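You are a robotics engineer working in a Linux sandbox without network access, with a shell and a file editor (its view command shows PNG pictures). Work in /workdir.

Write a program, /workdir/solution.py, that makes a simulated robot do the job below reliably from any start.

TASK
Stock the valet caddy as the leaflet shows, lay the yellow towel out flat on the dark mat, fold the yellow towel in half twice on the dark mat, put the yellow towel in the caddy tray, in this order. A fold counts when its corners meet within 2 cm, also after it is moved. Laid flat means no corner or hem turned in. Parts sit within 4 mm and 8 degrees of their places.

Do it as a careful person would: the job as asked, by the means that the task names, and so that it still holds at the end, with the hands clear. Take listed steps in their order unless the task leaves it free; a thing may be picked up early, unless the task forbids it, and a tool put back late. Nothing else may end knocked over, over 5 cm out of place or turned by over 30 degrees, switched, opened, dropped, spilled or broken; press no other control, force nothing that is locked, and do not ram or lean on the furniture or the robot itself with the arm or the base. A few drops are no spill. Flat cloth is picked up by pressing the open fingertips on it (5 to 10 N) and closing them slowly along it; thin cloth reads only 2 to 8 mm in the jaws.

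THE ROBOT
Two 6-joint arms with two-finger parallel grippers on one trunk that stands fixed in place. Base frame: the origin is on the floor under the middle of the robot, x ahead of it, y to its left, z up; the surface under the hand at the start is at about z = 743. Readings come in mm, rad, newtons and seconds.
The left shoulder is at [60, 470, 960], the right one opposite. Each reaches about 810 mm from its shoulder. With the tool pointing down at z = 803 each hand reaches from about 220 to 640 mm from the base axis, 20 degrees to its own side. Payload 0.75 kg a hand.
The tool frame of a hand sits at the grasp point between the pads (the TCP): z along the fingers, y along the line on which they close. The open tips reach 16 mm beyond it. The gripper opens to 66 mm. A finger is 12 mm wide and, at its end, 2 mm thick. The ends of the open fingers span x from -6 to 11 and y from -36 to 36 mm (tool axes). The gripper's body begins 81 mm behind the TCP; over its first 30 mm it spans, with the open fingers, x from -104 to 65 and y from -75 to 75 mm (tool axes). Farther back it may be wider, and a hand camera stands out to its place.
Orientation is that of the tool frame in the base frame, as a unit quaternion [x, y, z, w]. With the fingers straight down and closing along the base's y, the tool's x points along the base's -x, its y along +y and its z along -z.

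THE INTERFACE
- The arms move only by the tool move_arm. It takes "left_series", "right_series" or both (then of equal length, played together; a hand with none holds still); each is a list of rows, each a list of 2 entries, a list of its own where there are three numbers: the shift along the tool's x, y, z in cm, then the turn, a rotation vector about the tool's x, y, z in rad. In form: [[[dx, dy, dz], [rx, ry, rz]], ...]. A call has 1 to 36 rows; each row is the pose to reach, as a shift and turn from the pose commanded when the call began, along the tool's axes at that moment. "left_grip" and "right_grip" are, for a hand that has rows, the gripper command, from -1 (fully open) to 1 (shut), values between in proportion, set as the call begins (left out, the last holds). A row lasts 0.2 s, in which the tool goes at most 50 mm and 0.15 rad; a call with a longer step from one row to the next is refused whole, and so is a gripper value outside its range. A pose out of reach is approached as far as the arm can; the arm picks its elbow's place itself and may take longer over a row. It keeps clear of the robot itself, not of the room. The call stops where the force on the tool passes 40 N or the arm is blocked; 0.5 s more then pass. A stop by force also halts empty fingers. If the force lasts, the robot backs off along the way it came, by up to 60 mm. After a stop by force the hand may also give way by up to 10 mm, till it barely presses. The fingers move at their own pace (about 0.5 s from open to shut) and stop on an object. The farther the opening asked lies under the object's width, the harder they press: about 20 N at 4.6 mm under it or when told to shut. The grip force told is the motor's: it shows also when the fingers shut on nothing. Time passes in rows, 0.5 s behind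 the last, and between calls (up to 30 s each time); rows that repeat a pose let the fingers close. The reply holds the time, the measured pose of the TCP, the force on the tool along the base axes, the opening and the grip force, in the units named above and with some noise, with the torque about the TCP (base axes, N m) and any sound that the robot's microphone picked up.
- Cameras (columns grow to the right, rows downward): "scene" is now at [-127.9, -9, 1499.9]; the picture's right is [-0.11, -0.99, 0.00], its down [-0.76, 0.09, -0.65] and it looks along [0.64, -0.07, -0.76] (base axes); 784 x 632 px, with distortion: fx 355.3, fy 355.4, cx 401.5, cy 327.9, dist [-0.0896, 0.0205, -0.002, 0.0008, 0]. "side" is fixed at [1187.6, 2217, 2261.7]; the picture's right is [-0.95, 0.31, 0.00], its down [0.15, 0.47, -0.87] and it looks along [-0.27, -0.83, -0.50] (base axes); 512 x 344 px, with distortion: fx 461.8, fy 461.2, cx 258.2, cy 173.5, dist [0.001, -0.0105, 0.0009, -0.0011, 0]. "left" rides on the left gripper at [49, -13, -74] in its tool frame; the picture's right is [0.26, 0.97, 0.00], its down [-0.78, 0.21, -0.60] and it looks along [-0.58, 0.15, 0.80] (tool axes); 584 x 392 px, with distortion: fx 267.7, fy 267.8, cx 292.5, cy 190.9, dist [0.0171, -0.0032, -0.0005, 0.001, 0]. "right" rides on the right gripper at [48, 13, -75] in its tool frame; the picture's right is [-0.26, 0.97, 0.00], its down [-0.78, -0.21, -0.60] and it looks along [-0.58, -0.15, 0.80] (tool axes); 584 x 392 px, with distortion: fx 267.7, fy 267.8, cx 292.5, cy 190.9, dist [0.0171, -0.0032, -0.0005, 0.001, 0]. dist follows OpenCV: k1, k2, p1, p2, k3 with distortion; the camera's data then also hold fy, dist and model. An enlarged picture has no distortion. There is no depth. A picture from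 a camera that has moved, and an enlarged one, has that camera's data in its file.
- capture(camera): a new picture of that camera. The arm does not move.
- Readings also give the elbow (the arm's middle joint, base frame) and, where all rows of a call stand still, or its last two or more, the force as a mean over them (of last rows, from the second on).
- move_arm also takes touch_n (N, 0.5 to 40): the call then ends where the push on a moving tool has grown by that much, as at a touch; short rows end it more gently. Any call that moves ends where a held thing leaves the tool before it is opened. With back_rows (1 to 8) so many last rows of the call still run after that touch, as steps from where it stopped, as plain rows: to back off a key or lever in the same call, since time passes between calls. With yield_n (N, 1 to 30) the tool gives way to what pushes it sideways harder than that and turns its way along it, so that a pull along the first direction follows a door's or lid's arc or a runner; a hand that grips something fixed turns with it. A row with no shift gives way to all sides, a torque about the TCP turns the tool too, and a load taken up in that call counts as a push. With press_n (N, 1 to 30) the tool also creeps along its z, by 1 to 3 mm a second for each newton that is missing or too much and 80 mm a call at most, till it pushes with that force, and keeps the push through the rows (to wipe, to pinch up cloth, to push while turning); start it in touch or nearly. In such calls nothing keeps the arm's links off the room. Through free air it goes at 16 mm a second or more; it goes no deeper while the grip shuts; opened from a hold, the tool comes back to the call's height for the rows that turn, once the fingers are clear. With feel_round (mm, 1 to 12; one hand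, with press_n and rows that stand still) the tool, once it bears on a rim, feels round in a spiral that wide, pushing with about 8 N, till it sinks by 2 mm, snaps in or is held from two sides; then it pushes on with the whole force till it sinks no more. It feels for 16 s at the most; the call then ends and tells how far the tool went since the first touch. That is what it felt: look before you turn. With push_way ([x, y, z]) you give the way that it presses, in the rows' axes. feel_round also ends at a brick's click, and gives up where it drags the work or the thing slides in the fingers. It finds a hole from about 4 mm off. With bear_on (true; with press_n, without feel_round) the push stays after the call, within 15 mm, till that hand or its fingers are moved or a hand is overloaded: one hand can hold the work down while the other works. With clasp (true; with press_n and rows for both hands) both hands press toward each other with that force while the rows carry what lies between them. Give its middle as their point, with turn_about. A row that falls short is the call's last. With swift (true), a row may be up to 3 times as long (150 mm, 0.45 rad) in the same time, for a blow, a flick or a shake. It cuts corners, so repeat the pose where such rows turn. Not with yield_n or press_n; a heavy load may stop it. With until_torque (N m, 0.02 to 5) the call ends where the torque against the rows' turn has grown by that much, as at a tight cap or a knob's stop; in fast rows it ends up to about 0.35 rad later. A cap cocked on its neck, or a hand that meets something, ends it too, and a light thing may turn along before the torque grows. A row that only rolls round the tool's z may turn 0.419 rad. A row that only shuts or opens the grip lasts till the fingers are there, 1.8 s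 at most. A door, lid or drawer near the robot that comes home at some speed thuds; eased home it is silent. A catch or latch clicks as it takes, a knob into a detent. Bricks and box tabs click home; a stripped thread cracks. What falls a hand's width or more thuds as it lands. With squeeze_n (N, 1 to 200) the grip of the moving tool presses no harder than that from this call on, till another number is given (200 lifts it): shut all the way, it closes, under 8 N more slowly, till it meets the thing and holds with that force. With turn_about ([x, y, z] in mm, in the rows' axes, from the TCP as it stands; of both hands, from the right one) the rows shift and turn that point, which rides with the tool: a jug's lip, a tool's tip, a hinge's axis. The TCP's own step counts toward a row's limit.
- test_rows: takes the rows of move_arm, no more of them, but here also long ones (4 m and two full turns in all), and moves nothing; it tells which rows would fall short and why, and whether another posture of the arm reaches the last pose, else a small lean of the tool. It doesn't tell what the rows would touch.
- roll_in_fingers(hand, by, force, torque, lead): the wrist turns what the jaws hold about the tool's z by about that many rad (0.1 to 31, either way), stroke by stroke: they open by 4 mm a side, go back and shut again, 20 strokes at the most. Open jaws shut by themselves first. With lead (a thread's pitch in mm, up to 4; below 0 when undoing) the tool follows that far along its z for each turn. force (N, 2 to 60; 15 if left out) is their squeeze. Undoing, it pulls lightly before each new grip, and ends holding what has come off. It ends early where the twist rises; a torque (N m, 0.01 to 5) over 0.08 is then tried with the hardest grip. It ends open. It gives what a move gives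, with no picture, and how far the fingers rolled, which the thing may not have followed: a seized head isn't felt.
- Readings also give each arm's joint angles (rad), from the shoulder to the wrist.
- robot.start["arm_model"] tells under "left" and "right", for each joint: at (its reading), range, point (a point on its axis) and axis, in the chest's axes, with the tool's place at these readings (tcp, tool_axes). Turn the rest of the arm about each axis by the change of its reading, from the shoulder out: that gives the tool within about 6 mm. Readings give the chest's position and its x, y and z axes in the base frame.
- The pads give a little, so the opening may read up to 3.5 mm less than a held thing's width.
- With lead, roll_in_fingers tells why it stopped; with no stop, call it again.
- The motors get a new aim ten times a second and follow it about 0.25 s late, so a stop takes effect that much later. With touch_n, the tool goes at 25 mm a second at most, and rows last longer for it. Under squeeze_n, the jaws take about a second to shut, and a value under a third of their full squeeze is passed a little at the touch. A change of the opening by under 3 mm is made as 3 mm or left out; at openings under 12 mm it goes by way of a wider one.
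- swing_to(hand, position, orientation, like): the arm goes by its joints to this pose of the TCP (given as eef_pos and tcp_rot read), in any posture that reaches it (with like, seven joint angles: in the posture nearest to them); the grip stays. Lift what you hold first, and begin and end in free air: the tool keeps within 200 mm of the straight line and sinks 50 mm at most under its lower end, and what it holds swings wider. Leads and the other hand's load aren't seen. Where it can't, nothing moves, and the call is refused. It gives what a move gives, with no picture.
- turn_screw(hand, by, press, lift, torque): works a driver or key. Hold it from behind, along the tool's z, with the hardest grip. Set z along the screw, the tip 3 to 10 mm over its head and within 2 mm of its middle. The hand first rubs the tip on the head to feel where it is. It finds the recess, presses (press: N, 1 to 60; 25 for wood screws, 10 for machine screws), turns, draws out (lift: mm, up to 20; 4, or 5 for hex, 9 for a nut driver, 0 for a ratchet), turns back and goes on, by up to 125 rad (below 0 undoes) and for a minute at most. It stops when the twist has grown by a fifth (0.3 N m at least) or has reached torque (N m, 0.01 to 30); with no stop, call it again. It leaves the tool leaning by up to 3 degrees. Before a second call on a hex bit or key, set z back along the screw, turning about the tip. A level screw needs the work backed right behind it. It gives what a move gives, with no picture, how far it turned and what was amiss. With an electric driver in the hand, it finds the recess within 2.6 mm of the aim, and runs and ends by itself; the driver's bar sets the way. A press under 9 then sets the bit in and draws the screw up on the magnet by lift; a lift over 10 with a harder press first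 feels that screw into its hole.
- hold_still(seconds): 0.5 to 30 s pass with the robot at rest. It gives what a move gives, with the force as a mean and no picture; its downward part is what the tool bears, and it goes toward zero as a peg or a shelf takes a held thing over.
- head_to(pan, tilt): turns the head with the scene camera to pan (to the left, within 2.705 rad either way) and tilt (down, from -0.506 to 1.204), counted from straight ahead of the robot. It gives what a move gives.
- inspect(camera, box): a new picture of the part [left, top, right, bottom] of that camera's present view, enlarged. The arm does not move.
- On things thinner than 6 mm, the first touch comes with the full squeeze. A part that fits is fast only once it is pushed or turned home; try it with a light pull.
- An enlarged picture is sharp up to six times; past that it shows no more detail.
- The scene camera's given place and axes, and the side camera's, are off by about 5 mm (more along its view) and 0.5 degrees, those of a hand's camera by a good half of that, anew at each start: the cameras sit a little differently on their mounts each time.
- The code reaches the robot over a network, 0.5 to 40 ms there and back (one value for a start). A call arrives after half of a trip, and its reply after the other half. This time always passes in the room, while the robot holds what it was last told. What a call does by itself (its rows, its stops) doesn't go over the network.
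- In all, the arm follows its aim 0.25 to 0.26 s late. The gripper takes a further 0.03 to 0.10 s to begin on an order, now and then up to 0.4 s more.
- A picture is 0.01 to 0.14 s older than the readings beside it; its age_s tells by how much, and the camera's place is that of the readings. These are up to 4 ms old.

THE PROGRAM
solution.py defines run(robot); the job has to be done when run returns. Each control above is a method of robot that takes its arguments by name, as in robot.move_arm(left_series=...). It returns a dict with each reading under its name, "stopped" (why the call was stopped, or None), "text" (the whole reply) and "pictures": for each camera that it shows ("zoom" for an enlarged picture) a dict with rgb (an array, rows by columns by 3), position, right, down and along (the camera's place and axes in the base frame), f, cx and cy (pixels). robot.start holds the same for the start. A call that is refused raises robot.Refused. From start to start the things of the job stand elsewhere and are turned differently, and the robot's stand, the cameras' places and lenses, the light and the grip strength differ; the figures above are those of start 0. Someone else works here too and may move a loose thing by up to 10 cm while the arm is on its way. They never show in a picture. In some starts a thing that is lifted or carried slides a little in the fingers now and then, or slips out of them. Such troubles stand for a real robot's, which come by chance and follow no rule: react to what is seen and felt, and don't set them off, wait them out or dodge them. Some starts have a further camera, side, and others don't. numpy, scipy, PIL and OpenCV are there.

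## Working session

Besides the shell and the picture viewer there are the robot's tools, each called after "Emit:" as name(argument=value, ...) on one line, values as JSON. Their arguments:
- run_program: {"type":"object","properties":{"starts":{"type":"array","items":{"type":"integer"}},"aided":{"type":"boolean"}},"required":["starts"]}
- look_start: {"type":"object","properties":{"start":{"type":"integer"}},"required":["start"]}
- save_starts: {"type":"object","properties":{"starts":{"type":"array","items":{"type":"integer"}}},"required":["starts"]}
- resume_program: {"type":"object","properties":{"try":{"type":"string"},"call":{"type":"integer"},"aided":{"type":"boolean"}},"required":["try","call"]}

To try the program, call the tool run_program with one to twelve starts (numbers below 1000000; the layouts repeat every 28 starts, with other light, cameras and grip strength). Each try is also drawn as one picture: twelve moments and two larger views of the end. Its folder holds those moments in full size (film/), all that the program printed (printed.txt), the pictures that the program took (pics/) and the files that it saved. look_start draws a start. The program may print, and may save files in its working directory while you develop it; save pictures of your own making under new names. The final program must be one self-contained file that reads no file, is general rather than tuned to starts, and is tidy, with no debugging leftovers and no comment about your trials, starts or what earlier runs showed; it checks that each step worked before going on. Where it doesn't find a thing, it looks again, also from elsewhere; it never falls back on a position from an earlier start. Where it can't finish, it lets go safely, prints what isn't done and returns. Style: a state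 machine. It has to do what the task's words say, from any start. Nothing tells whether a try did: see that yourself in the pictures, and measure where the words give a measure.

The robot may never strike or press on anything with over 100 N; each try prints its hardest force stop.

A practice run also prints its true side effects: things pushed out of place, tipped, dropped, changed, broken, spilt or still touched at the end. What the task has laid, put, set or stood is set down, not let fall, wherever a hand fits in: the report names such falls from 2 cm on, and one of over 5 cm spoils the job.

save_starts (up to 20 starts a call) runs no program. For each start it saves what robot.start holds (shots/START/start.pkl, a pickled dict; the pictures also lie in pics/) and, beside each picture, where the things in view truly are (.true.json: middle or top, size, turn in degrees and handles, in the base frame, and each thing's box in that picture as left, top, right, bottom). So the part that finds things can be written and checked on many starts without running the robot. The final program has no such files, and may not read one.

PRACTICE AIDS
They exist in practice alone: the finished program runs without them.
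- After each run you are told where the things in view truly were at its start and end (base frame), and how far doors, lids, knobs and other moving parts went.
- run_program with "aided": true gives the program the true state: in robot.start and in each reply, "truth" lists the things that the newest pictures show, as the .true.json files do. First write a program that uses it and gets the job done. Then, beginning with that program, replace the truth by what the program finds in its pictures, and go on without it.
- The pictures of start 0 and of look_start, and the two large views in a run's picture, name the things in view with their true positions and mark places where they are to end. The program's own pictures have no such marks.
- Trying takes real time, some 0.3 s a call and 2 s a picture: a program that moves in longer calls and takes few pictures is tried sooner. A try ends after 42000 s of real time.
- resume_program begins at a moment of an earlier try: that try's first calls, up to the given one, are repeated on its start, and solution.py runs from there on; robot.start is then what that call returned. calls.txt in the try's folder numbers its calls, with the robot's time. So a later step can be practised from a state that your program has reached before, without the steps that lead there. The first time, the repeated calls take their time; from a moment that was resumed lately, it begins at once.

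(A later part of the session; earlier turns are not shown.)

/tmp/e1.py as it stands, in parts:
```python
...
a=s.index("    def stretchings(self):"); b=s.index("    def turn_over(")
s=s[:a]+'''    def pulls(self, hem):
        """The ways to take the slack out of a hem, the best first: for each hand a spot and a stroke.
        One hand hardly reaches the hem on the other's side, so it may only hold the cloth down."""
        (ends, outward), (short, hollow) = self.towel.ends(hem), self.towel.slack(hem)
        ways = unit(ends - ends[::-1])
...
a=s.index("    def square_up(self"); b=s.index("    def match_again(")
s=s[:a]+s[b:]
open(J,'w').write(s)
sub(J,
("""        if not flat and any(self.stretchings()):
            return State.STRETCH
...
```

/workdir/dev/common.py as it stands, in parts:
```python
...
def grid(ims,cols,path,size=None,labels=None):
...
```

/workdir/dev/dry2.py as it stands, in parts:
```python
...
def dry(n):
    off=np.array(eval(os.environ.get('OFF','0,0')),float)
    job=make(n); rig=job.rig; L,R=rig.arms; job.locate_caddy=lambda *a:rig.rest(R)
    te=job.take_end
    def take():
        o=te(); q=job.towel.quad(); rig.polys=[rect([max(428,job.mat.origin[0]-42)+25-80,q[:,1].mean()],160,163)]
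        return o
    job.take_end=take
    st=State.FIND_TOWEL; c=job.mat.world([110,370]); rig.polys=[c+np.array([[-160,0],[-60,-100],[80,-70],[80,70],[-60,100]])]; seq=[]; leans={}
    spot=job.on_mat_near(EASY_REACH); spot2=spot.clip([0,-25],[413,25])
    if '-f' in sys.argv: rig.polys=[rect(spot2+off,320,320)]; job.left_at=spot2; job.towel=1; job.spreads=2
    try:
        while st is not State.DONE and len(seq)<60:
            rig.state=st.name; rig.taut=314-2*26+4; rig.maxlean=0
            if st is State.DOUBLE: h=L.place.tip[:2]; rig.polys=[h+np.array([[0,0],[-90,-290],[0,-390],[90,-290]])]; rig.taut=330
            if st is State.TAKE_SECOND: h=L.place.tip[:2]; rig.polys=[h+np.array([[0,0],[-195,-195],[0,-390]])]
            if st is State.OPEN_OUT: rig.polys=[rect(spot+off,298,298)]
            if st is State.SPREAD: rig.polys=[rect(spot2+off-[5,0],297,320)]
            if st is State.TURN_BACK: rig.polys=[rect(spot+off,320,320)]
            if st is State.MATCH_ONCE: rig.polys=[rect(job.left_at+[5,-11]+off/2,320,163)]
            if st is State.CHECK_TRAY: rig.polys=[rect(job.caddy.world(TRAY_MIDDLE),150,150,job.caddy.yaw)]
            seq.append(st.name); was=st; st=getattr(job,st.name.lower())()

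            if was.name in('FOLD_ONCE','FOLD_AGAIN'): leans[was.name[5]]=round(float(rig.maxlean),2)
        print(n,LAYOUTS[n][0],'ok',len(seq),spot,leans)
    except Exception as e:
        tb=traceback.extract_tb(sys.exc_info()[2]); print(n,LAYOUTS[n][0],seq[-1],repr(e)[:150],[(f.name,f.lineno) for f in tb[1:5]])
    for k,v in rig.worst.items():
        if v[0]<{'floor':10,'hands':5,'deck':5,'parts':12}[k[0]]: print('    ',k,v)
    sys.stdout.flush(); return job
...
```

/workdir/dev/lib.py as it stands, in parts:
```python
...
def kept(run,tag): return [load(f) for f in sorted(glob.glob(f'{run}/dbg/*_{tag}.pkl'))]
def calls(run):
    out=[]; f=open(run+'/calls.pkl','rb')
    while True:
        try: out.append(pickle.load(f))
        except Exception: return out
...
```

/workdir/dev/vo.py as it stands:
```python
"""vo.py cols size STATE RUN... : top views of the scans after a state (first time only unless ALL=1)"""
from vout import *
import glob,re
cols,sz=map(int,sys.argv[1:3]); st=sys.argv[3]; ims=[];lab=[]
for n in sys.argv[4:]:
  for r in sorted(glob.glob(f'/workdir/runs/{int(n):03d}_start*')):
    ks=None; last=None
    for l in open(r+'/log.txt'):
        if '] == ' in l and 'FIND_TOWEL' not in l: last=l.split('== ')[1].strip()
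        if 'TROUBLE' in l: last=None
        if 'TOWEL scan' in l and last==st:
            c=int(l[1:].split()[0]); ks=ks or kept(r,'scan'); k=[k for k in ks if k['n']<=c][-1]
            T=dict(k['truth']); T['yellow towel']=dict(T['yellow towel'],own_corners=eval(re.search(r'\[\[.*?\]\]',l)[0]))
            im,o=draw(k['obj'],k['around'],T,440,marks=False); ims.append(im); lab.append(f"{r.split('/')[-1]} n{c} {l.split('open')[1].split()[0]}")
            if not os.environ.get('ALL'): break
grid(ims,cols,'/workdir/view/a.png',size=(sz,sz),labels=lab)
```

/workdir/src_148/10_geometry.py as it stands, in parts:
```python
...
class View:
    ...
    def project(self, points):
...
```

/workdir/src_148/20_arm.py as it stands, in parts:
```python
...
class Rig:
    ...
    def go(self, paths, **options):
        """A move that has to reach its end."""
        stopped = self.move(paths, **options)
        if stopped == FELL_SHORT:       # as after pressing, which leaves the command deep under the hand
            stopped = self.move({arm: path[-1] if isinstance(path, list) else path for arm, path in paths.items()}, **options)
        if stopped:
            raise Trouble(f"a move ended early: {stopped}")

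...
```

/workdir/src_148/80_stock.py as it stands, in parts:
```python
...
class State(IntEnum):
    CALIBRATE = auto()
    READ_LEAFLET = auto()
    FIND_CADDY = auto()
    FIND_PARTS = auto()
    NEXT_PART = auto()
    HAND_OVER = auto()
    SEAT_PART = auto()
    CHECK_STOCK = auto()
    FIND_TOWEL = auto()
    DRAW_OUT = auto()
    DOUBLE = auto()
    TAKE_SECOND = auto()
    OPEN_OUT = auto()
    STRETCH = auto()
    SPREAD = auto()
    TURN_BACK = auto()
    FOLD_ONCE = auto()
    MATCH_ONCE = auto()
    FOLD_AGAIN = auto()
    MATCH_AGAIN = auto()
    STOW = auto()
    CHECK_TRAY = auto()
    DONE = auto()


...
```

View /workdir/view/a.png

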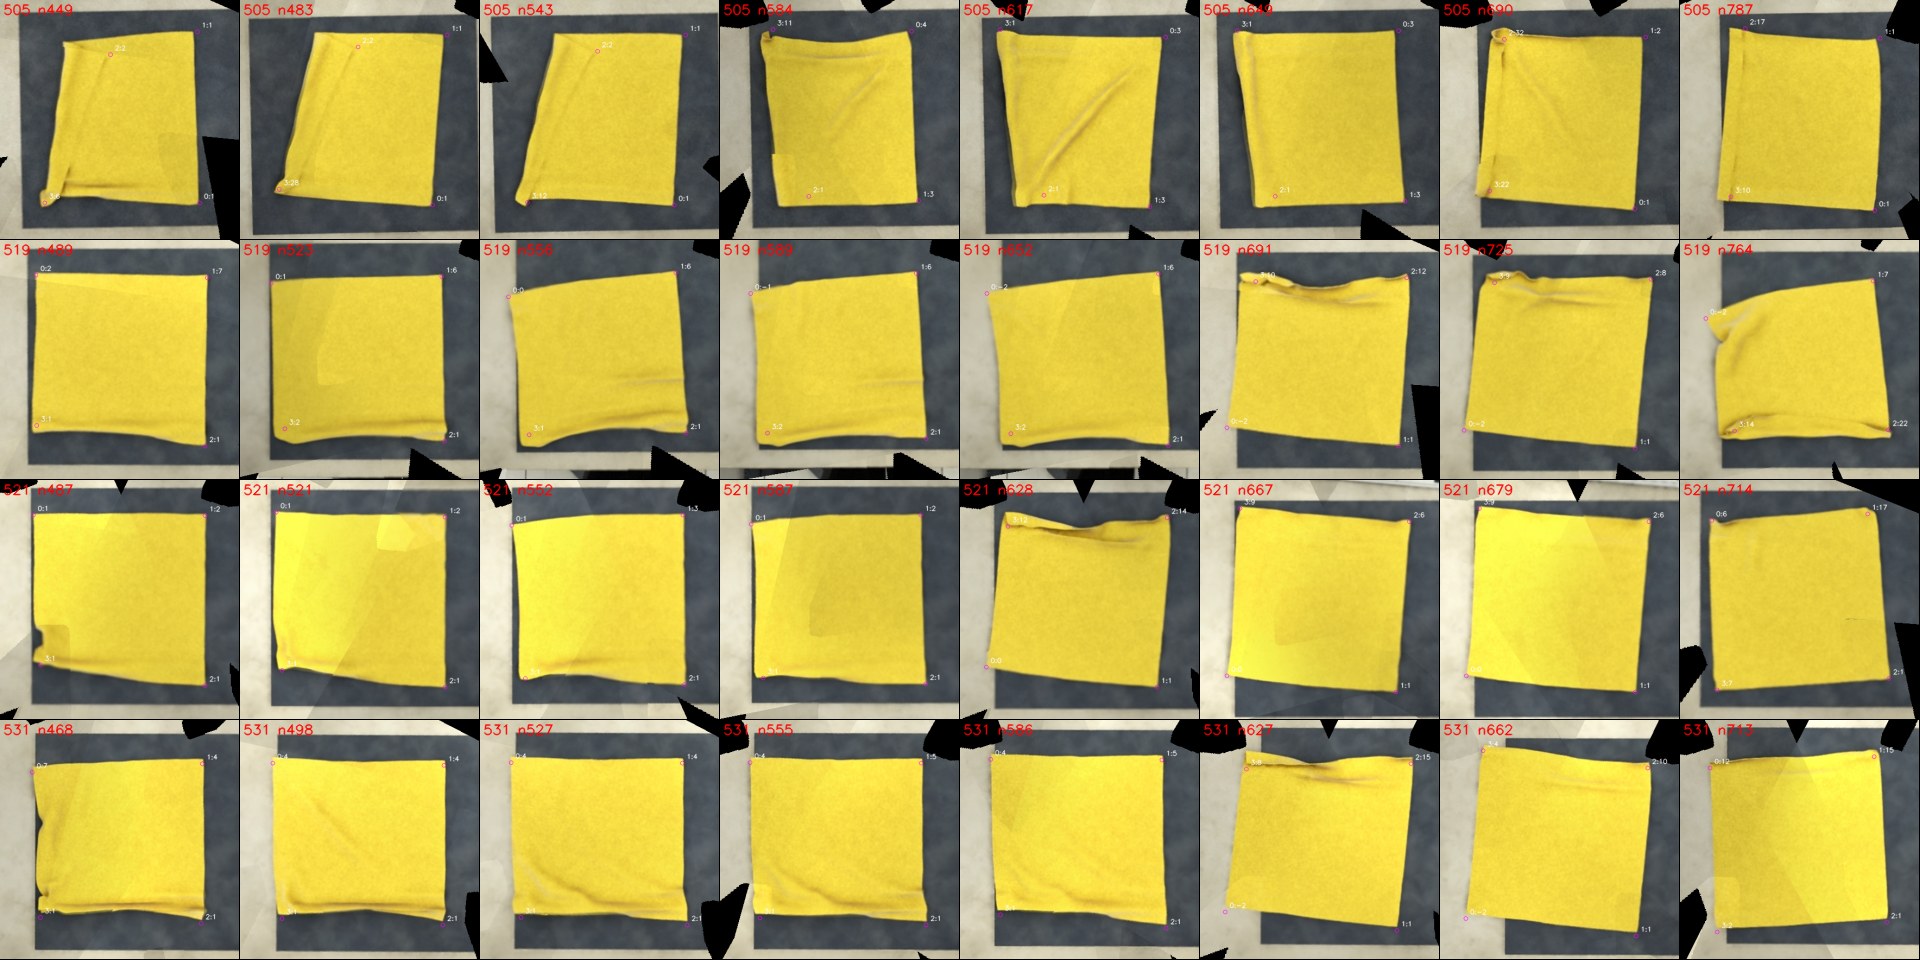

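```bash
cd /workdir; cat src/60_towel.py; tail -40 runs/148_start509/log.txt | cut -c1-200
```

```text
# ---------------------------------------------------------------- seeing the towel

SIDE = 314.0
FRINGE = 3.0        # the towel's outline shows this far beyond its hems
WHOLE, HALF = SIDE + 2 * FRINGE, SIDE / 2 + 2 * FRINGE
CLOTH_Z = MAT_Z + 1.5
FAR_LEFT, NEAR_LEFT, NEAR_RIGHT, FAR_RIGHT = range(4)
NEAR_HEM, FAR_HEM = (NEAR_LEFT, NEAR_RIGHT), (FAR_LEFT, FAR_RIGHT)
LEFT_HEM, RIGHT_HEM = (FAR_LEFT, NEAR_LEFT), (NEAR_RIGHT, FAR_RIGHT)


@dataclass
class Corner:
    """A point of the towel's outline, the ways of its two edges, and how little it looks like
    a single square corner lying flat."""
    point: np.ndarray
    ways: np.ndarray
    flaw: float

    @property
    def inward(self):
        return unit(self.ways.sum(0))


def fit_line(points):
    """A point on the line through some points, and its way from the first to the last."""
    middle = points.mean(0)
    way = np.linalg.svd(points - middle, full_matrices=False)[2][0]
    return middle, way * np.sign(way @ (points[-1] - points[0]))


def crossing(first, second):
    (a, u), (b, v) = first, second
    return a + u * ((b - a) @ across(v)) / (u @ across(v) + 1e-9)


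class Outline:
    """The towel from above, pieced together from views, on a grid of 1 mm around a point."""

    def __init__(self, views, around, reach=420):
        self.views = views
        self.low = np.round(around[:2]) - reach
        grid = at(plan_grid(self.low, self.low + 2 * reach, 1.0), CLOTH_Z)
        total, weights = np.zeros(grid.shape[:2] + (2,)), np.zeros(grid.shape[:2])
        for view in views:
            rays = grid - view.origin
            steep = -unit(rays)[..., 2]
            weight = view.sees(grid) * (steep > 0.6) * (400 * steep / length(rays)) ** 6
            layers = np.dstack([likeness(view.rgb, "yellow"), view.rgb[..., 0] / towel_red(view)])
            total += weight[..., None] * view.sample(layers, grid)
            weights += weight
        yellow, self.shade = np.moveaxis(total / (weights[..., None] + 1e-9), -1, 0)
        self.seen = weights > 0
        labels, count = ndimage.label(grown(shrunk(blurred(yellow, 1.0) > 0.5, 2), 4))
        sizes = np.bincount(labels.ravel(), minlength=2)[1:]
        self.mask = ndimage.binary_fill_holes((labels == sizes.argmax() + 1) & (blurred(yellow, 1.0) > 0.5))
        self.area = float(self.mask.sum())
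        self.border = np.zeros((0, 2))
        if self.area > 10 * reach:
            contours = cv2.findContours(self.mask.astype(np.uint8), cv2.RETR_EXTERNAL, cv2.CHAIN_APPROX_NONE)[0]
            points = ndimage.gaussian_filter1d(max(contours, key=len)[:, 0, ::-1].astype(float), 1.5, axis=0, mode="wrap")
            run = np.r_[0, np.cumsum(length(np.diff(points, axis=0)))]
            self.border = self.low + np.stack([np.interp(np.arange(run[-1]), run, c) for c in points.T], -1)

    def value(self, image, points):
        return pick(image, (np.asarray(points)[..., :2] - self.low)[..., ::-1])

    @property
    def middle(self):
        return self.low + np.argwhere(self.mask).mean(0)

    def box(self):
        """The least rectangle around the outline: its frame, turned least, and its size."""
        middle, size, degrees = cv2.minAreaRect(self.border.astype(np.float32))
        quarters = round(degrees / 90)
        return Frame(np.array(middle), math.radians(degrees - 90 * quarters)), np.roll(size, quarters)

    def quad(self):
        """Where the lines of its four edges meet: far left, near left, near right, far right."""
        frame, size = self.box()
        local, lines = frame.local(self.border) / (size / 2), []
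        for axis, sign in ((0, 1), (1, 1), (0, -1), (1, -1)):
            edge = (sign * local[:, axis] > 0.6) & (np.abs(local[:, 1 - axis]) < 0.6)
            if edge.sum() < 20:
                raise Trouble("the towel has no four edges")
            lines.append(fit_line(self.border[edge][np.argsort(local[edge, 1 - axis])]))
        return np.array([crossing(lines[i], lines[(i + 1) % 4]) for i in range(4)])

    def sides(self):
        """The lengths of its left, near, right and far edge."""
        corners = self.quad()
        return length(np.roll(corners, -1, 0) - corners)

    def raggedness(self, numbers=(0, 1, 2, 3), within=math.inf):
        """How far the outline and the lines of its four edges part at the most, within some
        distance of some of its corners."""
        corners = self.quad()
        ideal = np.linspace(corners, np.roll(corners, 1, 0), 160).reshape(-1, 2)
        gaps = length(ideal[:, None] - self.border)
        near = length(np.vstack([ideal, self.border])[:, None] - corners[list(numbers)]).min(1) < within
        return float(np.r_[gaps.min(1), gaps.min(0)][near].max())

    def flaw(self, first, second):
        """How far the edge between two of its corners is from a whole, straight hem."""
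        quad = self.quad()
        return self.raggedness((first, second), SIDE / 2) + abs(length(quad[second] - quad[first]) - WHOLE) / 2

    def hem(self, first, second):
        """Two of its corners, measured each by itself, and the way from the edge between them inward."""
        quad = self.quad()
        along = unit(quad[second] - quad[first])
        inward = across(along) * np.sign((quad.mean(0) - quad[first]) @ across(along))
        corners = [self.corner_near(quad[first], [inward, along]), self.corner_near(quad[second], [inward, -along])]
        if any(corner is None for corner in corners):
            raise Trouble("a corner of the towel is not to be seen")
        return corners, inward

    def corner(self, number):
        """One of its four corners, and the ways out of it across the edge after and before it."""
        quad = self.quad()
        outward = unit(sum(unit(quad[number] - quad[number - step]) for step in (1, 3)))
        return quad[number], heading(bearing(outward) + np.array([0.25, -0.25]) * math.pi)

    def outermost(self, way):
        return self.border[(self.border @ way).argmax()]

    def ends(self, hem):
        """Spots on the very edge of the cloth near both ends of a hem, and the way out across it."""
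        first, second = heading(self.box()[0].yaw + (0.25 + 0.5 * np.array(hem)) * math.pi)
        outward, along = unit(first + second), unit(first - second)
        return np.array([self.outermost(outward + 0.7 * way) - 5 * outward - 11 * way for way in (along, -along)]), outward

    def slack(self, hem):
        """How much too short a hem is, and how hollow."""
        ends = self.ends(hem)[0]
        depths = [cv2.pointPolygonTest(self.border.astype(np.float32), tuple(point), True) for point in np.linspace(*ends, 20)]
        return np.array([SIDE - 22 - length(ends[1] - ends[0]), 5 - min(depths)]).clip(0)

    def measures(self, sides, under, over, ragged):
        """Whether it is four-sided, with its sides so little under and over some lengths."""
        try:
            excess = self.sides() - sides
        except Trouble:
            return False
        trace('measures', self.quad().mean(0), self.box()[0].yaw, excess, 'rag', self.raggedness(), 'area', self.area / SIDE ** 2)  # dev
        return excess.min() > -under and excess.max() < over and self.raggedness() < ragged

    def cut_off(self):
        """The points of the border beyond which nothing was seen."""
        return self.border[self.value(grown(~self.seen, 6), self.border) > 0.5]

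    def edge_points(self):
        """The points of the border at which the towel was seen to end."""
        return self.border[self.value(grown(~self.seen, 4), self.border) < 0.5]

    def corner_near(self, guess, ways):
        """The corner near a guess from which two edges run along these ways; None if it is not seen."""
        ways = np.array(ways)
        local = (self.edge_points() - guess) @ ways.T
        local = local[length(local) < 100]
        if len(local) < 30:
            return None
        offsets = local - local[local.sum(1).argmin()]
        edges = [(along > 8) & (along < 45) & (out < along) for out, along in (offsets.T, offsets.T[::-1])]
        if min(edge.sum() for edge in edges) < 6:
            return None
        return guess + [np.median(local[edge, axis]) for axis, edge in enumerate(edges)] @ ways

    def corners(self):
        """The outline's points, the most like a flat corner first."""
        border = self.border
        before, after = (unit(np.roll(border, k, 0) - border) for k in (22, -22))
        sharp = (before * after).sum(1) - 2 * (self.value(self.mask, border + 8 * unit(before + after)) < 0.5)
        peaks = np.nonzero((sharp == ndimage.maximum_filter1d(sharp, 41, mode="wrap")) & (sharp > -0.7))[0]
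        creases = length(np.dstack(np.gradient(blurred(self.shade, 1.5)))) * shrunk(self.mask, 6)
        found = []
        for peak in peaks:
            lines = [fit_line(border[(peak + sign * np.arange(5, 40)) % len(border)]) for sign in (1, -1)]
            ways = np.array([way for _, way in lines])
            point = crossing(*lines)
            blunt = length(point - border[peak])
            if blunt > 25:
                point = border[peak]
            sector = point + np.linspace(0, 45, 23)[:, None, None] * unit(np.linspace(*ways, 15))
            crease = np.percentile(self.value(creases, sector), 95)
            unseen = self.value(grown(~self.seen, 6), sector).max()
            parts = [abs(ways[0] @ ways[1]) / 0.25, max(blunt - 2.5, 0) / 3, crease / 0.012, 9 * unseen]
            found.append(Corner(point, ways, float(length(parts))))
            found[-1].parts = parts  # dev
        return sorted(found, key=lambda corner: corner.flaw)

    def seam(self):
        """How dark the darkest line across its middle is, such as a layer makes that lies turned back."""
        shade = blurred(self.shade, 1.0)
        lines = 1 - shade / ndimage.grey_closing(shade, 21).clip(0.1)
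        return float(np.percentile(self.value(lines, plan_grid(self.middle - 35, self.middle + 35, 1.0)), 96))

    def is_flat(self, ease=0.0):
        """Whether the whole towel shows, with no corner or hem turned in; ripples may take up an ease."""
        return self.measures(WHOLE, 18 + ease, 10, 12.5 + ease / 2) and self.area > SIDE * (SIDE + 2 - ease)


def towel_red(view):
    """The red of the towel where it is well lit."""
    reds = view.rgb[..., 0][likeness(view.rgb, "yellow") > 0.5]
    return float(np.percentile(reds, 70)) if len(reds) > 50 else 200.0


def glance(rig, arm, target):
    """The towel's outline near a point, as one hand sees it from two sides."""
    views = []
    places = arm.viewpoints(at(target, CLOTH_Z), 330, HOVER_Z + 20)
    for place in [place for place in places if hands_apart(place, rig.other(arm).place) > 40][:2]:
        rig.travel(arm, place, height=HOVER_Z + 40, opening=FULL_OPENING, pause=2)
        views.append(rig.look(arm))
    keep('scan', views, around=target)  # dev
    outline = Outline(views, target)
    if len(outline.border) == 0:
        raise Trouble("the towel is not where it was laid")
    return outline


def scan(rig, arms, around, distance=430.0):
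    """Looks down on the towel near a point till its whole outline has been seen."""
    views, target, used = [], np.array(around[:2], float), Counter()
    for _ in range(6):
        arm = min(arms, key=lambda arm: length(target - arm.shoulder[:2]))
        places = arm.viewpoints(at(target, CLOTH_Z), distance, HOVER_Z + 40)
        if not places:
            break
        if rig.other(arm) in arms:
            rig.rest(rig.other(arm))
        key = tuple(np.round(target / 80))
        rig.travel(arm, places[used[key] % len(places)], height=HOVER_Z + 40, opening=FULL_OPENING, pause=2)
        used[key] += 1
        views.append(rig.look(arm))
        outline = Outline(views, around)
        gaps = outline.cut_off()
        if len(gaps) == 0:
            keep('scan', views, around=around)  # dev
            return outline
        farthest = gaps[length(gaps - outline.middle).argmax()]
        target = gaps[length(gaps - farthest) < 120].mean(0)
    keep('scan', views, around=around)  # dev
    raise Trouble("the towel is not to be seen whole")


[506 820s 1345r] TOWEL hang1 [[210.0,-54.0,846.0],[201.0,-296.0,958.0],[235.0,-121.0,832.0],[225.0,57.0,1028.0]] open 0.20 top 1028.00 {}
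[509 827s 1386r]   pressed [523.1,-241.8,746.8] [-10.9,-4.3,10.9]
[510 829s 1397r]   pressed [523.3,-241.8,746.9] [-11.4,-5.1,9.6]
[511 830s 1406r]   unpinch [523.5,-243.4,746.6]
[512 832s 1414r]   unpinch [523.5,-252.4,745.8]
[513 833s 1421r]   unpinch [522.8,-263.1,745.6]
[514 834s 1428r]   unpinch [523.9,-271.9,745.4]
[516 836s 1436r] TOWEL triangle [[365.0,-74.0,744.0],[506.0,-257.0,744.0],[362.0,-133.0,744.0],[516.0,63.0,787.0]] open 0.39 top 787.00 {}
[516 836s 1436r] == TAKE_SECOND
[516 836s 1436r] SAVED job
[520 841s 1461r] second [[[355.0,-135.0],0.70,269.96],[[566.2,-221.9],1.42,299.85]]
[525 860s 1534r]   down [-1.0,-0.6,19.2] [-5.1,-0.8]
[526 862s 1539r]   down [1.2,1.0,11.0] [-2.3,-1.36]
[527 863s 1543r]   down [0.63,0.45,3.3] [1.51,3.71]
[528 865s 1550r]   pressed [393.4,-126.7,745.6] [-5.1,-3.9,11.9]
[529 866s 1558r]   pressed [393.4,-126.8,745.7] [-3.3,-0.7,9.2]
[530 870s 1579r]   pinched [391.3,-125.2,745.8] 2.30
[531 871s 1583r] == OPEN_OUT
[531 871s 1583r] SAVED job
[534 878s 1618r]   stretch 250.11 8.87
[535 879s 1622r]   stretch 257.49 8.42
[536 880s 1627r]   stretch 264.84 8.93
[537 881s 1631r]   stretch 269.07 9.57
[538 882s 1634r]   stretch 272.63 10.97
[539 883s 1637r]   stretch 275.96 13.00
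[542 891s 1673r] TOWEL laid2 [[337.0,-207.0,749.0],[558.0,-234.0,744.0],[342.0,-277.0,756.0],[352.0,-4.0,791.0]] open 0.34 top 791.00 {}
[542 891s 1673r] span 271.57 269.96
[544 894s 1689r]   pressed [355.7,10.0,752.4] [-6.4,5.8,8.4]
[545 896s 1698r]   pressed [355.7,10.0,752.4] [-5.6,6.0,9.1]
[546 898s 1707r]   pressed [356.8,-256.7,746.6] [-7.7,-4.1,8.8]
[547 899s 1715r]   pressed [356.8,-256.7,746.4] [-6.3,-3.3,9.3]
[548 901s 1722r]   unpinch [347.8,12.2,748.0] [349.7,-257.1,745.4]
[549 902s 1729r]   unpinch [342.0,18.8,744.7] [342.9,-259.6,745.7]
[550 903s 1735r]   unpinch [337.6,21.5,744.9] [335.4,-261.4,745.7]
[551 905s 1742r]   unpinch [330.0,24.0,744.8] [325.6,-264.3,746.0]
[552 906s 1747r] == FIND_TOWEL
[552 906s 1747r] SAVED job
[560 919s 1761r] TOWEL scan [[327.0,-202.0,756.0],[556.0,-234.0,744.0],[307.0,-265.0,744.0],[307.0,5.0,782.0]] open 0.40 top 782.00 {}
[560 919s 1761r] measures [377.9,-118.8] 0.13 [-108.9,54.4,-63.2,-87.5] rag 66.06 area 0.42
[560 919s 1761r] end
```

```bash
cd /workdir/dev; for r in 137 138 146; do echo run $r; python3 sq.py $r | sed 's/STRETCH/x/g; s/MATCH_ONCE/M1/g; s/MATCH_AGAIN/M2/g' | cut -c1-520; done; ls ../runs | tail -50 | tr '\n' ' '
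```

```text
run 137
421 D O 461:96 F1 M1 F2 M2 ST C DONE 2078r
424 D O 461:94 x 493:98 F1 M1 F2 M2 ST C DONE 2234r
425 D !catch the towel D O 502:94 x 531:96 F1 M1 F2 !to be seen 1897r
426 D O 471:99 F1 M1 F2 M2 ST C DONE 2180r
428 D O 468:91 S 503:95 T 555:99 F1 M1 F2 M2 !is not even 1951r
430 D O 479:97 F1 M1 F2 M2 ST C !in the tray 1909r
431 D O 454:89 x 485:92 S 520:87 x 554:88 x 584:89 S 623:93 x 655:98 T 699:91 x 727:92 2011r
433 D O 463:96 x 492:99 F1 M1 F2 M2 ST C !in the tray 2023r
436 D O 465:95 x 499:97 F1 M1 F2 M2 ST C DONE 2184r
439 D O 474:100 F1 M1 F2 M2 ST C DONE 2109r
444 D O 483:96 x 510:97 F1 M1 F2 M2 ST C !too far apart 2332r
445 D O 476:93 x 506:94 x 534:96 x 570:96 F1 M1 F2 M2 ST C !too far apart 2427r
run 138
448 D O 479:81 x 512:82 x !hands would meet 524:82 x 560:85 x 586:85 D !it was laid D !by a corner D O 724:95 x 757:92 x 788:88 x 821:89 x 852:92 x 886:92 S 925:94 T 978:85 x 1006:85 x 1034:84 x 1065:84 x 1097:84 S 1135:88 x 1166:91 x 1196:94 T 1234:87 x 1264:86 x 1292:86 x 1322:86 x 1354:86 x 1388:87 4126r
450 D O 462:99 F1 M1 F2 !to be seen D !catch the towel D !catch the towel D !it was laid D O 771:88 x 802:89 x 830:94 x 864:95 S 905:94 T 946:98 x 975:98 x 1006:96 x 1036:99 x 1069:98 S 1104:95 T 1164:91 x 1197:95 x 1228:95 S 1263:93 T 1300:98 x 1333:98 x 1364:96 x 1392:96 4325r
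451 D O 490:93 x 523:97 F1 M1 F2 M2 ST C !in the tray D D !catch the towel D !by a corner D !it was laid D !towel stands out D O 940:90 x 969:90 x 998:90 x 1030:90 x 1060:92 x 1090:92 S 1133:95 T 1171:87 x 1205:92 x 1241:94 x 1273:94 x 1307:93 4004r
455 D O 458:94 x 487:95 x 519:97 F1 M1 F2 M2 ST C DONE D D !by a corner D O 912:93 x 944:92 x 976:92 x 1005:93 x 1035:93 S 1073:90 x 1110:91 x 1138:85 x 1169:87 x 1204:89 S 1246:94 T 1286:99 F1 M1 4352r
457 D O 474:92 x 506:97 x 540:97 F1 M1 F2 M2 ST C DONE D D O 874:95 x 904:95 x !hands would meet 916:95 x 944:96 S 983:95 T !out of reach 1000:95 x 1036:95 S 1073:95 T !out of reach 1092:95 x 1126:95 S 1165:96 T !out of reach 1182:96 x 1214:97 x 1248:97 F1 M1 F2 M2 ST C DONE 4448r
460 D O 467:97 F1 M1 F2 M2 ST C DONE D D !it was laid D O 804:99 F1 M1 F2 !to be seen D !hand fell short D O 1087:98 F1 M1 F2 M2 ST C DONE 4568r
462 D O 463:88 x 497:91 x 529:96 S 570:92 x 603:92 x 635:95 T 682:94 x 716:94 x 747:96 S 782:94 x 813:98 F1 M1 F2 M2 ST C !too far apart D D !it was laid D O 1209:89 x 1239:89 x 1271:89 x 1299:87 x 1330:88 4119r
463 !where it was D O 512:97 x 544:99 F1 M1 F2 M2 ST C DONE D D !towel stands out D O 963:91 x 993:92 x 1023:92 x 1054:93 x 1085:92 S 1123:94 x 1161:96 T 1201:91 x 1232:90 x 1258:97 F1 M1 4204r
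465 !in the fingers !where it was !where it was !where it was !where it was !to be seen !where it was 698r
466 D O 466:99 F1 M1 F2 M2 ST C !in the tray D D O 747:92 x 783:91 x 816:89 x 850:91 x 879:93 x 909:95 S 955:95 T 997:82 x !hands would meet 1009:82 x 1039:84 x 1068:80 x 1095:79 x !hands would meet 1108:79 S 1149:90 x 1181:96 T 1217:98 F1 M1 F2 M2 ST C !in the tray 4095r
470 D O 472:81 x 504:86 x 539:91 x 573:94 S 613:90 x 648:91 x 681:93 S 720:98 T 759:88 x !hands would meet 769:88 x 796:91 x 825:92 S 862:89 x 893:80 x 924:82 x 955:82 D O 1041:97 F1 M1 F2 M2 ST C DONE 3889r
471 D O 460:99 F1 M1 F2 M2 ST C DONE D D !it was laid D !by a corner D O 838:87 x 870:91 x 903:91 x 936:93 S 972:94 x 1003:93 T 1053:95 x 1086:95 x 1120:97 S 1159:94 T 1198:98 x 1229:95 x 1260:96 S 1295:96 F1 M1 4367r
run 146
477 D O 453:100 F1 M1 F2 M2 ST C DONE 1992r
479 D O 502:93 x 527:97 F1 M1 !is turned in 1705r
480 D O 464:95 x 496:99 F1 M1 F2 M2 ST C DONE 2124r
481 D O 474:94 x 504:95 x 531:98 F1 M1 F2 M2 ST C DONE 2250r
482 D O 465:100 F1 M1 F2 M2 ST C DONE 2190r
485 !in the fingers !in the fingers !where it was !in the fingers !where it was !where it was !where it was !where it was !where it was 879r
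486 !to be seen D O 502:99 F1 M1 F2 M2 ST C DONE 2266r
489 !in its hole D O 533:99 x 568:96 x 605:96 S 640:97 F1 M1 !too far apart 2039r
492 D O 457:98 F1 M1 F2 M2 !is not even 1722r
495 D O 465:99 F1 M1 F2 M2 ST C DONE 2125r
496 D O 466:98 F1 M1 !too far apart D O 669:88 x 700:88 x 728:79 x 755:84 x 784:87 x 812:91 2488r
501 D O 467:99 F1 M1 F2 M2 ST C DONE 2124r
137_start431 137_start433 137_start436 137_start439 137_start444 137_start445 138_start448 138_start450 138_start451 138_start455 138_start457 138_start460 138_start462 138_start463 138_start465 138_start466 138_start470 138_start471 139_start433 140_start433 141_start433 142_start433 143_start433 144_start433 145_start433 146_start477 146_start479 146_start480 146_start481 146_start482 146_start485 146_start486 146_start489 146_start492 146_start495 146_start496 146_start501 147_start465 148_start505 148_start507 148_start508 148_start509 148_start511 148_start517 148_start519 148_start521 148_start523 148_start525 148_start530 148_start531 
```

```bash
cd /workdir/dev; python3 vo.py 9 210 OPEN_OUT 137 138 146 148
```

```text
(no output)
```

View /workdir/view/a.png

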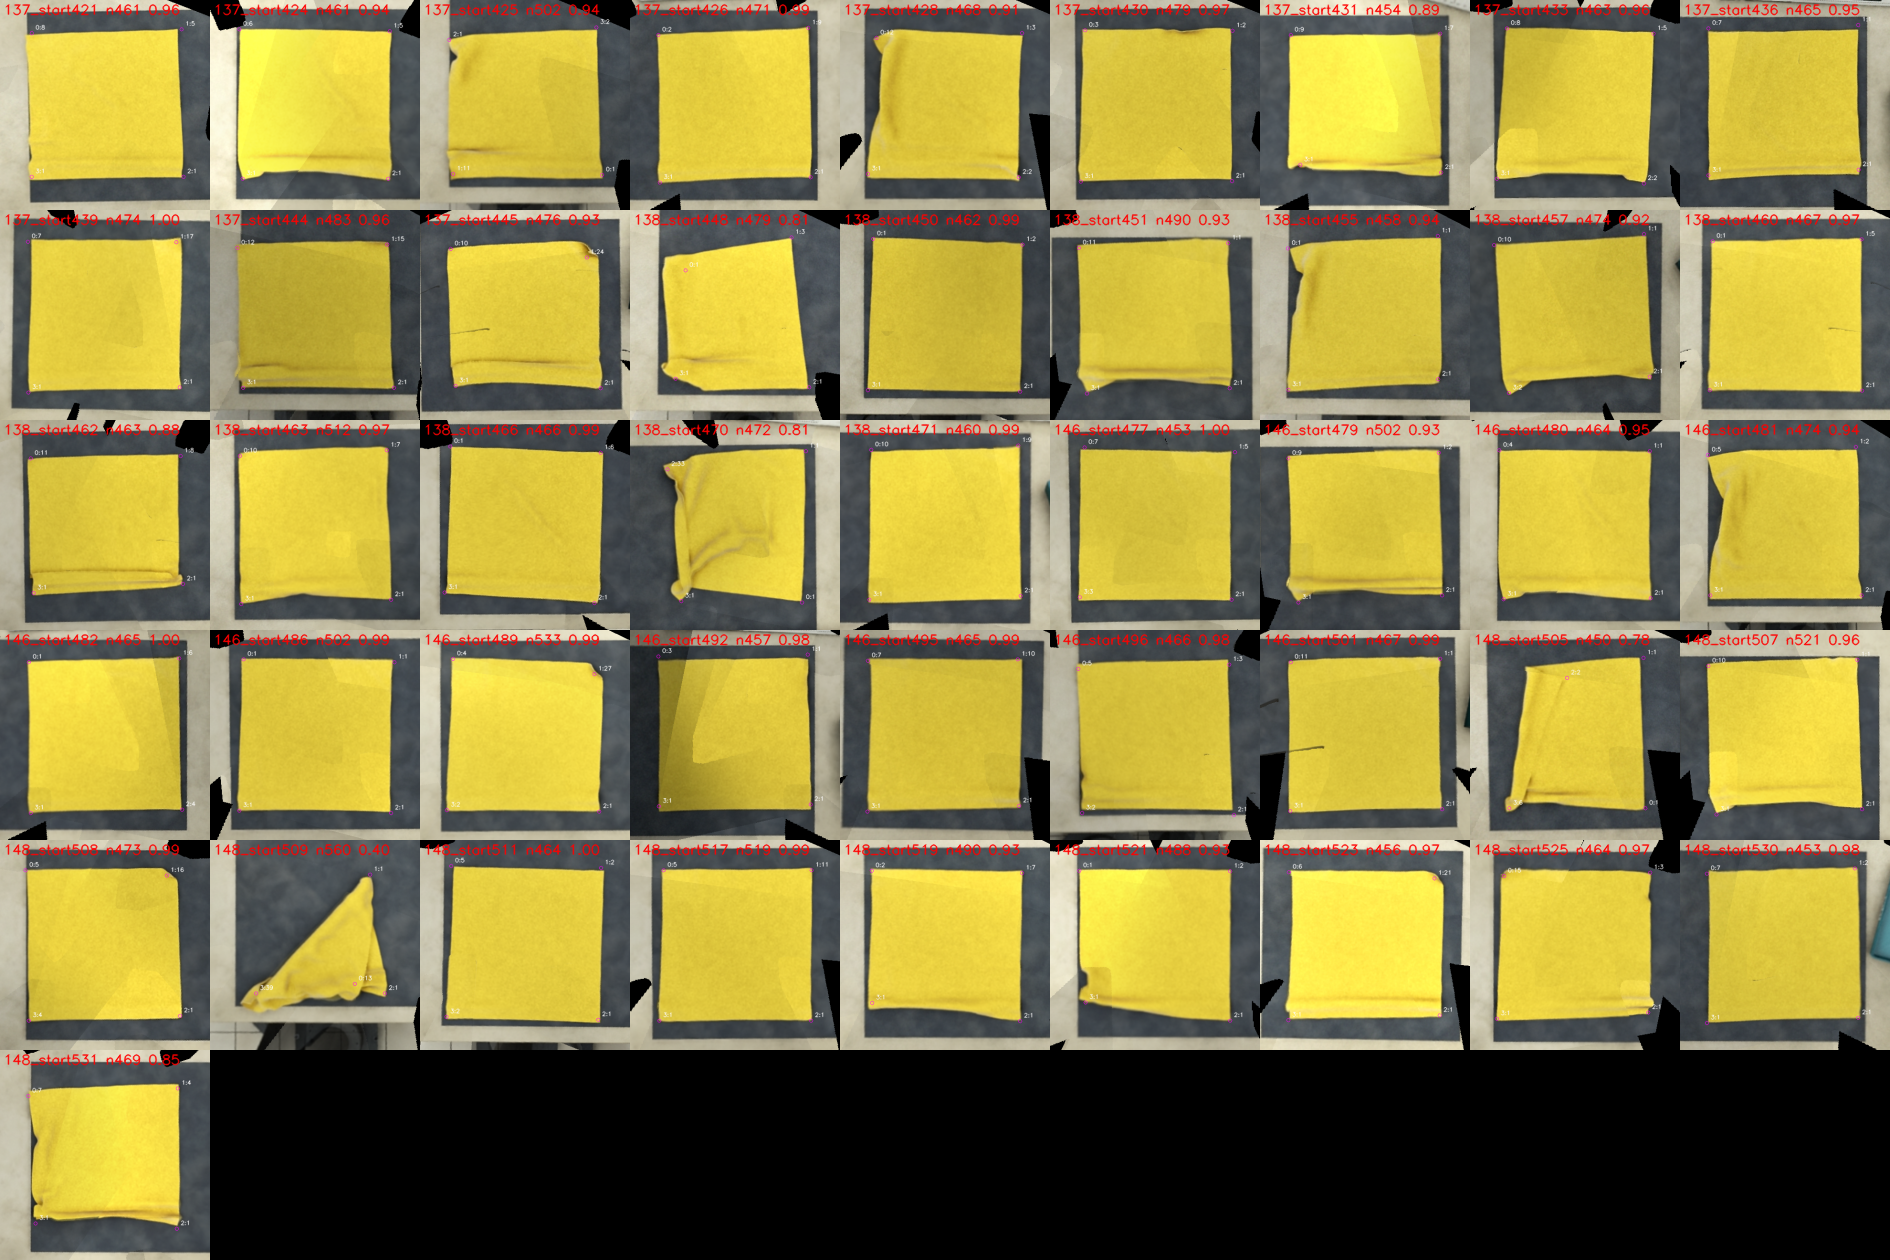

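```bash
cd /workdir/dev; cat vd2.py; cat hooks.py | head -150; cat lib.py | head -80
```

```text
"""vd2.py RUN tag cols starts..."""
from lib import *
import glob
ims=[];lab=[]
for s in sys.argv[4:]:
    r=f'/workdir/runs/{int(sys.argv[1]):03d}_start{s}'
    for k in sorted([k for t in sys.argv[2].split(',') for k in kept(r,t)],key=lambda k:k['n']): ims.append(k['obj'].rgb); lab.append(s+' '+str(k['n']))
c=int(sys.argv[3]); grid(ims,c,'/workdir/view/a.png',size=(1800//c,1210//c),labels=lab)
# ---- development hooks
import pickle as _pickle, time as _time, os as _os, traceback as _tb
class Dev:
    cur=None; first=0
    def __init__(s,robot):
        s._r=robot; s.start=robot.start; s.Refused=robot.Refused; s.n=0; s.t=robot.start.get('time',0); s.t0=_time.time()
        s.f=open('log.txt','w'); s.T={}; s.calls=open('calls.pkl','wb'); Dev.cur=s; s._note('start',{},robot.start); s.k=0; s.pics=[]
        _os.makedirs('dbg',exist_ok=True)
    def _note(s,name,kw,r):
        for t in r.get('truth') or []: s.T[t['name']]=t
        s.t=r.get('time',s.t)
        _pickle.dump((s.n,name,kw,{k:v for k,v in r.items() if k!='pictures'}),s.calls); s.calls.flush()
    def __getattr__(s,name):
        def call(**kw):
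            s.n+=1; r=getattr(s._r,name)(**kw); s._note(name,kw,r)
            extra=[l for l in r['text'].split('\n') if any(w in l for w in ('stopped','reach','sound','heard','left the','slip','thud','click')) and 'as much as was asked' not in l]
            if extra and name!='test_rows': trace('   !',name,' | '.join(extra)[:260])
            return r
        return call
def _fmt(a):
    if isinstance(a,np.ndarray): return str(np.round(a.astype(float),1 if np.abs(a).max(initial=0)>5 else 2).tolist()).replace(' ','')
    if isinstance(a,(float,np.floating)): return '%.2f'%a
    if isinstance(a,(list,tuple)): return '['+','.join(_fmt(x) for x in a)+']'
    return str(a)
def trace(*a):
    s=Dev.cur; print(f'[{s.n+Dev.first} {s.t:.0f}s {_time.time()-s.t0:.0f}r]',*[_fmt(x) for x in a],file=s.f,flush=True)
def keep(tag,obj=None,**kw):
    """saves views (as png + pickle) or other objects"""
    s=Dev.cur; s.k+=1; base=f'dbg/{s.k:03d}_{tag}'
    def pack(o):
        if isinstance(o,View):
            d=dict(o.__dict__); d['rgb']=cv2.imencode('.png',o.rgb)[1]; d['free']=cv2.imencode('.png',o.free.astype(np.uint8))[1]
            return ('View',{k:v for k,v in d.items() if k in('rgb','free','origin','axes','lens','distortion','size','joints','eye')})
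        if isinstance(o,(Frame,Place)): return (type(o).__name__,dict(o.__dict__))
        if isinstance(o,Arm): return o.name
        if isinstance(o,(list,tuple)): return [pack(x) for x in o]
        if isinstance(o,dict): return {pack(k):pack(x) for k,x in o.items()}
        return o
    _pickle.dump(dict(obj=pack(obj),truth=dict(s.T),n=s.n,**pack(kw)),open(base+'.pkl','wb'))
def refresh_truth():
    s=Dev.cur; s.capture(camera='scene'); return s.T
def snap(tag,c,h):
    """scene zoom for my own eyes"""
    s=Dev.cur; v=View(s.start['pictures']['scene']) if 'scene' in s.start['pictures'] else getattr(s,'_sv',None) if '_sv' in s.__dict__ else None
    if v is None: v=s._sv=View(s.capture(camera='scene')['pictures']['scene'])
    P=np.array([[c[0]+a*h[0],c[1]+b*h[1],c[2]+e*h[2]] for a in (-1,1) for b in (-1,1) for e in (-1,1)])
    uv=v.project(P); lo=np.maximum(uv.min(0),0); hi=np.minimum(uv.max(0),[783,631])
    z=View(s.inspect(camera='scene',box=[int(lo[0]),int(lo[1]),int(hi[0]),int(hi[1])])['pictures']['zoom']); keep(tag,z); return z
def guarded(fn):
    def run(robot):
        d=Dev(robot)
        try: fn(d)
        except Exception: trace('CRASH',_tb.format_exc()[-900:]); print('CRASH',_tb.format_exc()[-200:])
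        trace('end')
    return run
def report(part):
    if not Dev.cur.T: return
    T=refresh_truth(); t=T['valet caddy']; F=Frame(np.array(t['centre'][:2]),math.radians(t['yaw']))
    trace('RESULT',part.colour,F.local(T[part.name]['centre']),T[part.name]['centre'][2],T[part.name]['tilt'],t['centre'])
def towel(tag=''):
    T=refresh_truth(); t=T['yellow towel']; c=np.array(t['own_corners'])
    trace('TOWEL',tag,c,'open',t['lies_open'],'top',t['top_z'],{k:v for k,v in t.items() if k not in('name','centre','corners','top_z','own_corners','lies_open','box')})
    return c
def save_job(job,name='job'):
    rig=job.rig
    d=dict(start={k:v for k,v in Dev.cur.start.items() if k!='pictures'},arms=[dict(offsets=a.offsets,mount=a.mount,lag=a.lag,gains=a.gains) for a in rig.arms],
           mat=(job.mat.origin,job.mat.yaw),caddy=(job.caddy.origin,job.caddy.yaw) if job.caddy else None,n=Dev.cur.n,first=Dev.first)
    _pickle.dump(d,open(name+'.pkl','wb')); trace('SAVED',name)
def scene(mat,tag,z=800.,h=(260,330,80)): return snap(tag,at(mat.origin+[0,40],z),h)
def jaws(rig,arm,tag='jaws'):
    if not Dev.jaws: return
    u,w=(292+(35 if arm.name=='left' else -35)*0,150)
    z=rig._true_view(arm,Dev.cur.inspect(camera=arm.name,box=[u-110,w-100,u+110,w+120])['pictures']['zoom']); keep(tag,z)
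Dev.jaws=True
def fold_dist(c):
    d=length(c[:,None]-c[None]); return np.round(d[np.triu_indices(4,1)])
def closeup(rig,arm,p,tag='close',half=45):
    try:
        pl=arm.viewpoints(p,260,HOVER_Z-20)[0]; rig.travel(arm,pl,height=HOVER_Z,opening=FULL_OPENING,pause=2)
    except (Trouble,IndexError) as t: trace('no closeup',t); return
    v=rig.look(arm); P=np.array(p)+half*np.array([[1,1,0],[1,-1,0],[-1,1,0],[-1,-1,0],[0,0,.6]]); keep(tag,rig.enlarge(arm,v,P),p=p)
def sweep_truth(outwards):
    T=refresh_truth()
    if not T: return ''
    d=Dev.before[:,:2]-Dev.before[:,:2].mean(0); L=np.array(T['yellow towel']['own_corners'])[[int((d@w).argmax()) for w in ([1,-1],[-1,-1],[-1,1],[1,1])]]
    tip=Dev.rig.right.place.tip
    return ' '.join('L%d(%s,z%d)'%(i+1,','.join('%d'%round(v) for v in outwards@(p-tip)[:2]),round(p[2]-MAT_Z)) for i,p in enumerate(L) if length(p-tip)<150)
_rig_init=Rig.__init__
def _rig_new(s,r): _rig_init(s,r); Dev.rig=s
Rig.__init__=_rig_new
def hanging(rig,arm,dz):
    snap('hang',arm.place.tip-[0,0,dz],(90,90,70)); keep('hang',rig.look(arm))
"""offline access to the program's code and to kept data"""
import glob,pickle,sys,os,json
import numpy as np, cv2
sys.path.insert(0,'/workdir/dev')
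from common import truth,start,loadpic,grid
np.set_printoptions(linewidth=200,suppress=True,precision=2)
def trace(*a): pass
def keep(*a,**k): pass
for _f in sorted(glob.glob('/workdir/src/*.py')): exec(compile(open(_f).read(),_f,'exec'),globals())
def unpack(o):
    if isinstance(o,tuple) and len(o)==2 and isinstance(o[0],str):
        if o[0]=='View':
            v=View.__new__(View); v.__dict__.update(o[1]); v.rgb=cv2.imdecode(v.rgb,1); v.free=cv2.imdecode(v.free,0)>0; return v
        if o[0] in('Frame','Place'): return globals()[o[0]](**o[1])
    if isinstance(o,list): return [unpack(x) for x in o]
    if isinstance(o,dict): return {k:unpack(x) for k,x in o.items()}
    return o
def load(f): return unpack(pickle.load(open(f,'rb')))
def kept(run,tag): return [load(f) for f in sorted(glob.glob(f'{run}/dbg/*_{tag}.pkl'))]
def calls(run):
    out=[]; f=open(run+'/calls.pkl','rb')
    while True:
        try: out.append(pickle.load(f))
        except Exception: return out
def runs(n): return sorted(glob.glob(f'/workdir/runs/{n:03d}_*'),key=lambda r:int(r.split('start')[-1].split('_')[0]) if r.split('start')[-1].split('_')[0].isdigit() else 0)
class FakeRobot:
    def __init__(s,st): s.start=st
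```

```bash
cd /workdir/dev; cat > vp.py <<'EOF'
"""vp.py RUN cols starts...: pressing pictures in the tray, rectified, with true corners"""
from lib import *
ims=[];lab=[]; cols=int(sys.argv[2])
for s in sys.argv[3:]:
    r=f'/workdir/runs/{int(sys.argv[1]):03d}_start{s}'
    n0=[int(l[1:].split()[0]) for l in open(r+'/log.txt') if '== CHECK_TRAY' in l][0]
    ks=[k for k in kept(r,'pressing') if k['n']>n0][:cols]
    cs=calls(r)
    for k in ks:
        v=k['obj']; im=v.rgb.copy()
        t=[t for c in cs if c[0]==k['n']+1 for t in c[3].get('truth',[]) if t['name']=='yellow towel']
        im=cv2.resize(im,None,fx=2,fy=2)
        if t:
            for i,p in enumerate(t[0]['own_corners']):
                u=v.project(np.array(p))*2; cv2.circle(im,(int(u[0]),int(u[1])),4,(255,0,255),1); cv2.putText(im,'%d'%(p[2]-744),(int(u[0])+5,int(u[1])),0,0.6,(255,0,0),1)
        ims.append(im[0:460,250:900]); lab.append(s+' '+str(k['n']))
    for _ in range(cols-len(ks)): ims.append(np.zeros((10,10,3),np.uint8)); lab.append('')
grid(ims,cols,'/workdir/view/a.png',size=(1900//cols,int(1900/cols*460/650)),labels=lab)
EOF
python3 vp.py 148 5 508 511 517 523 525 530
```

```text
(no output)
```

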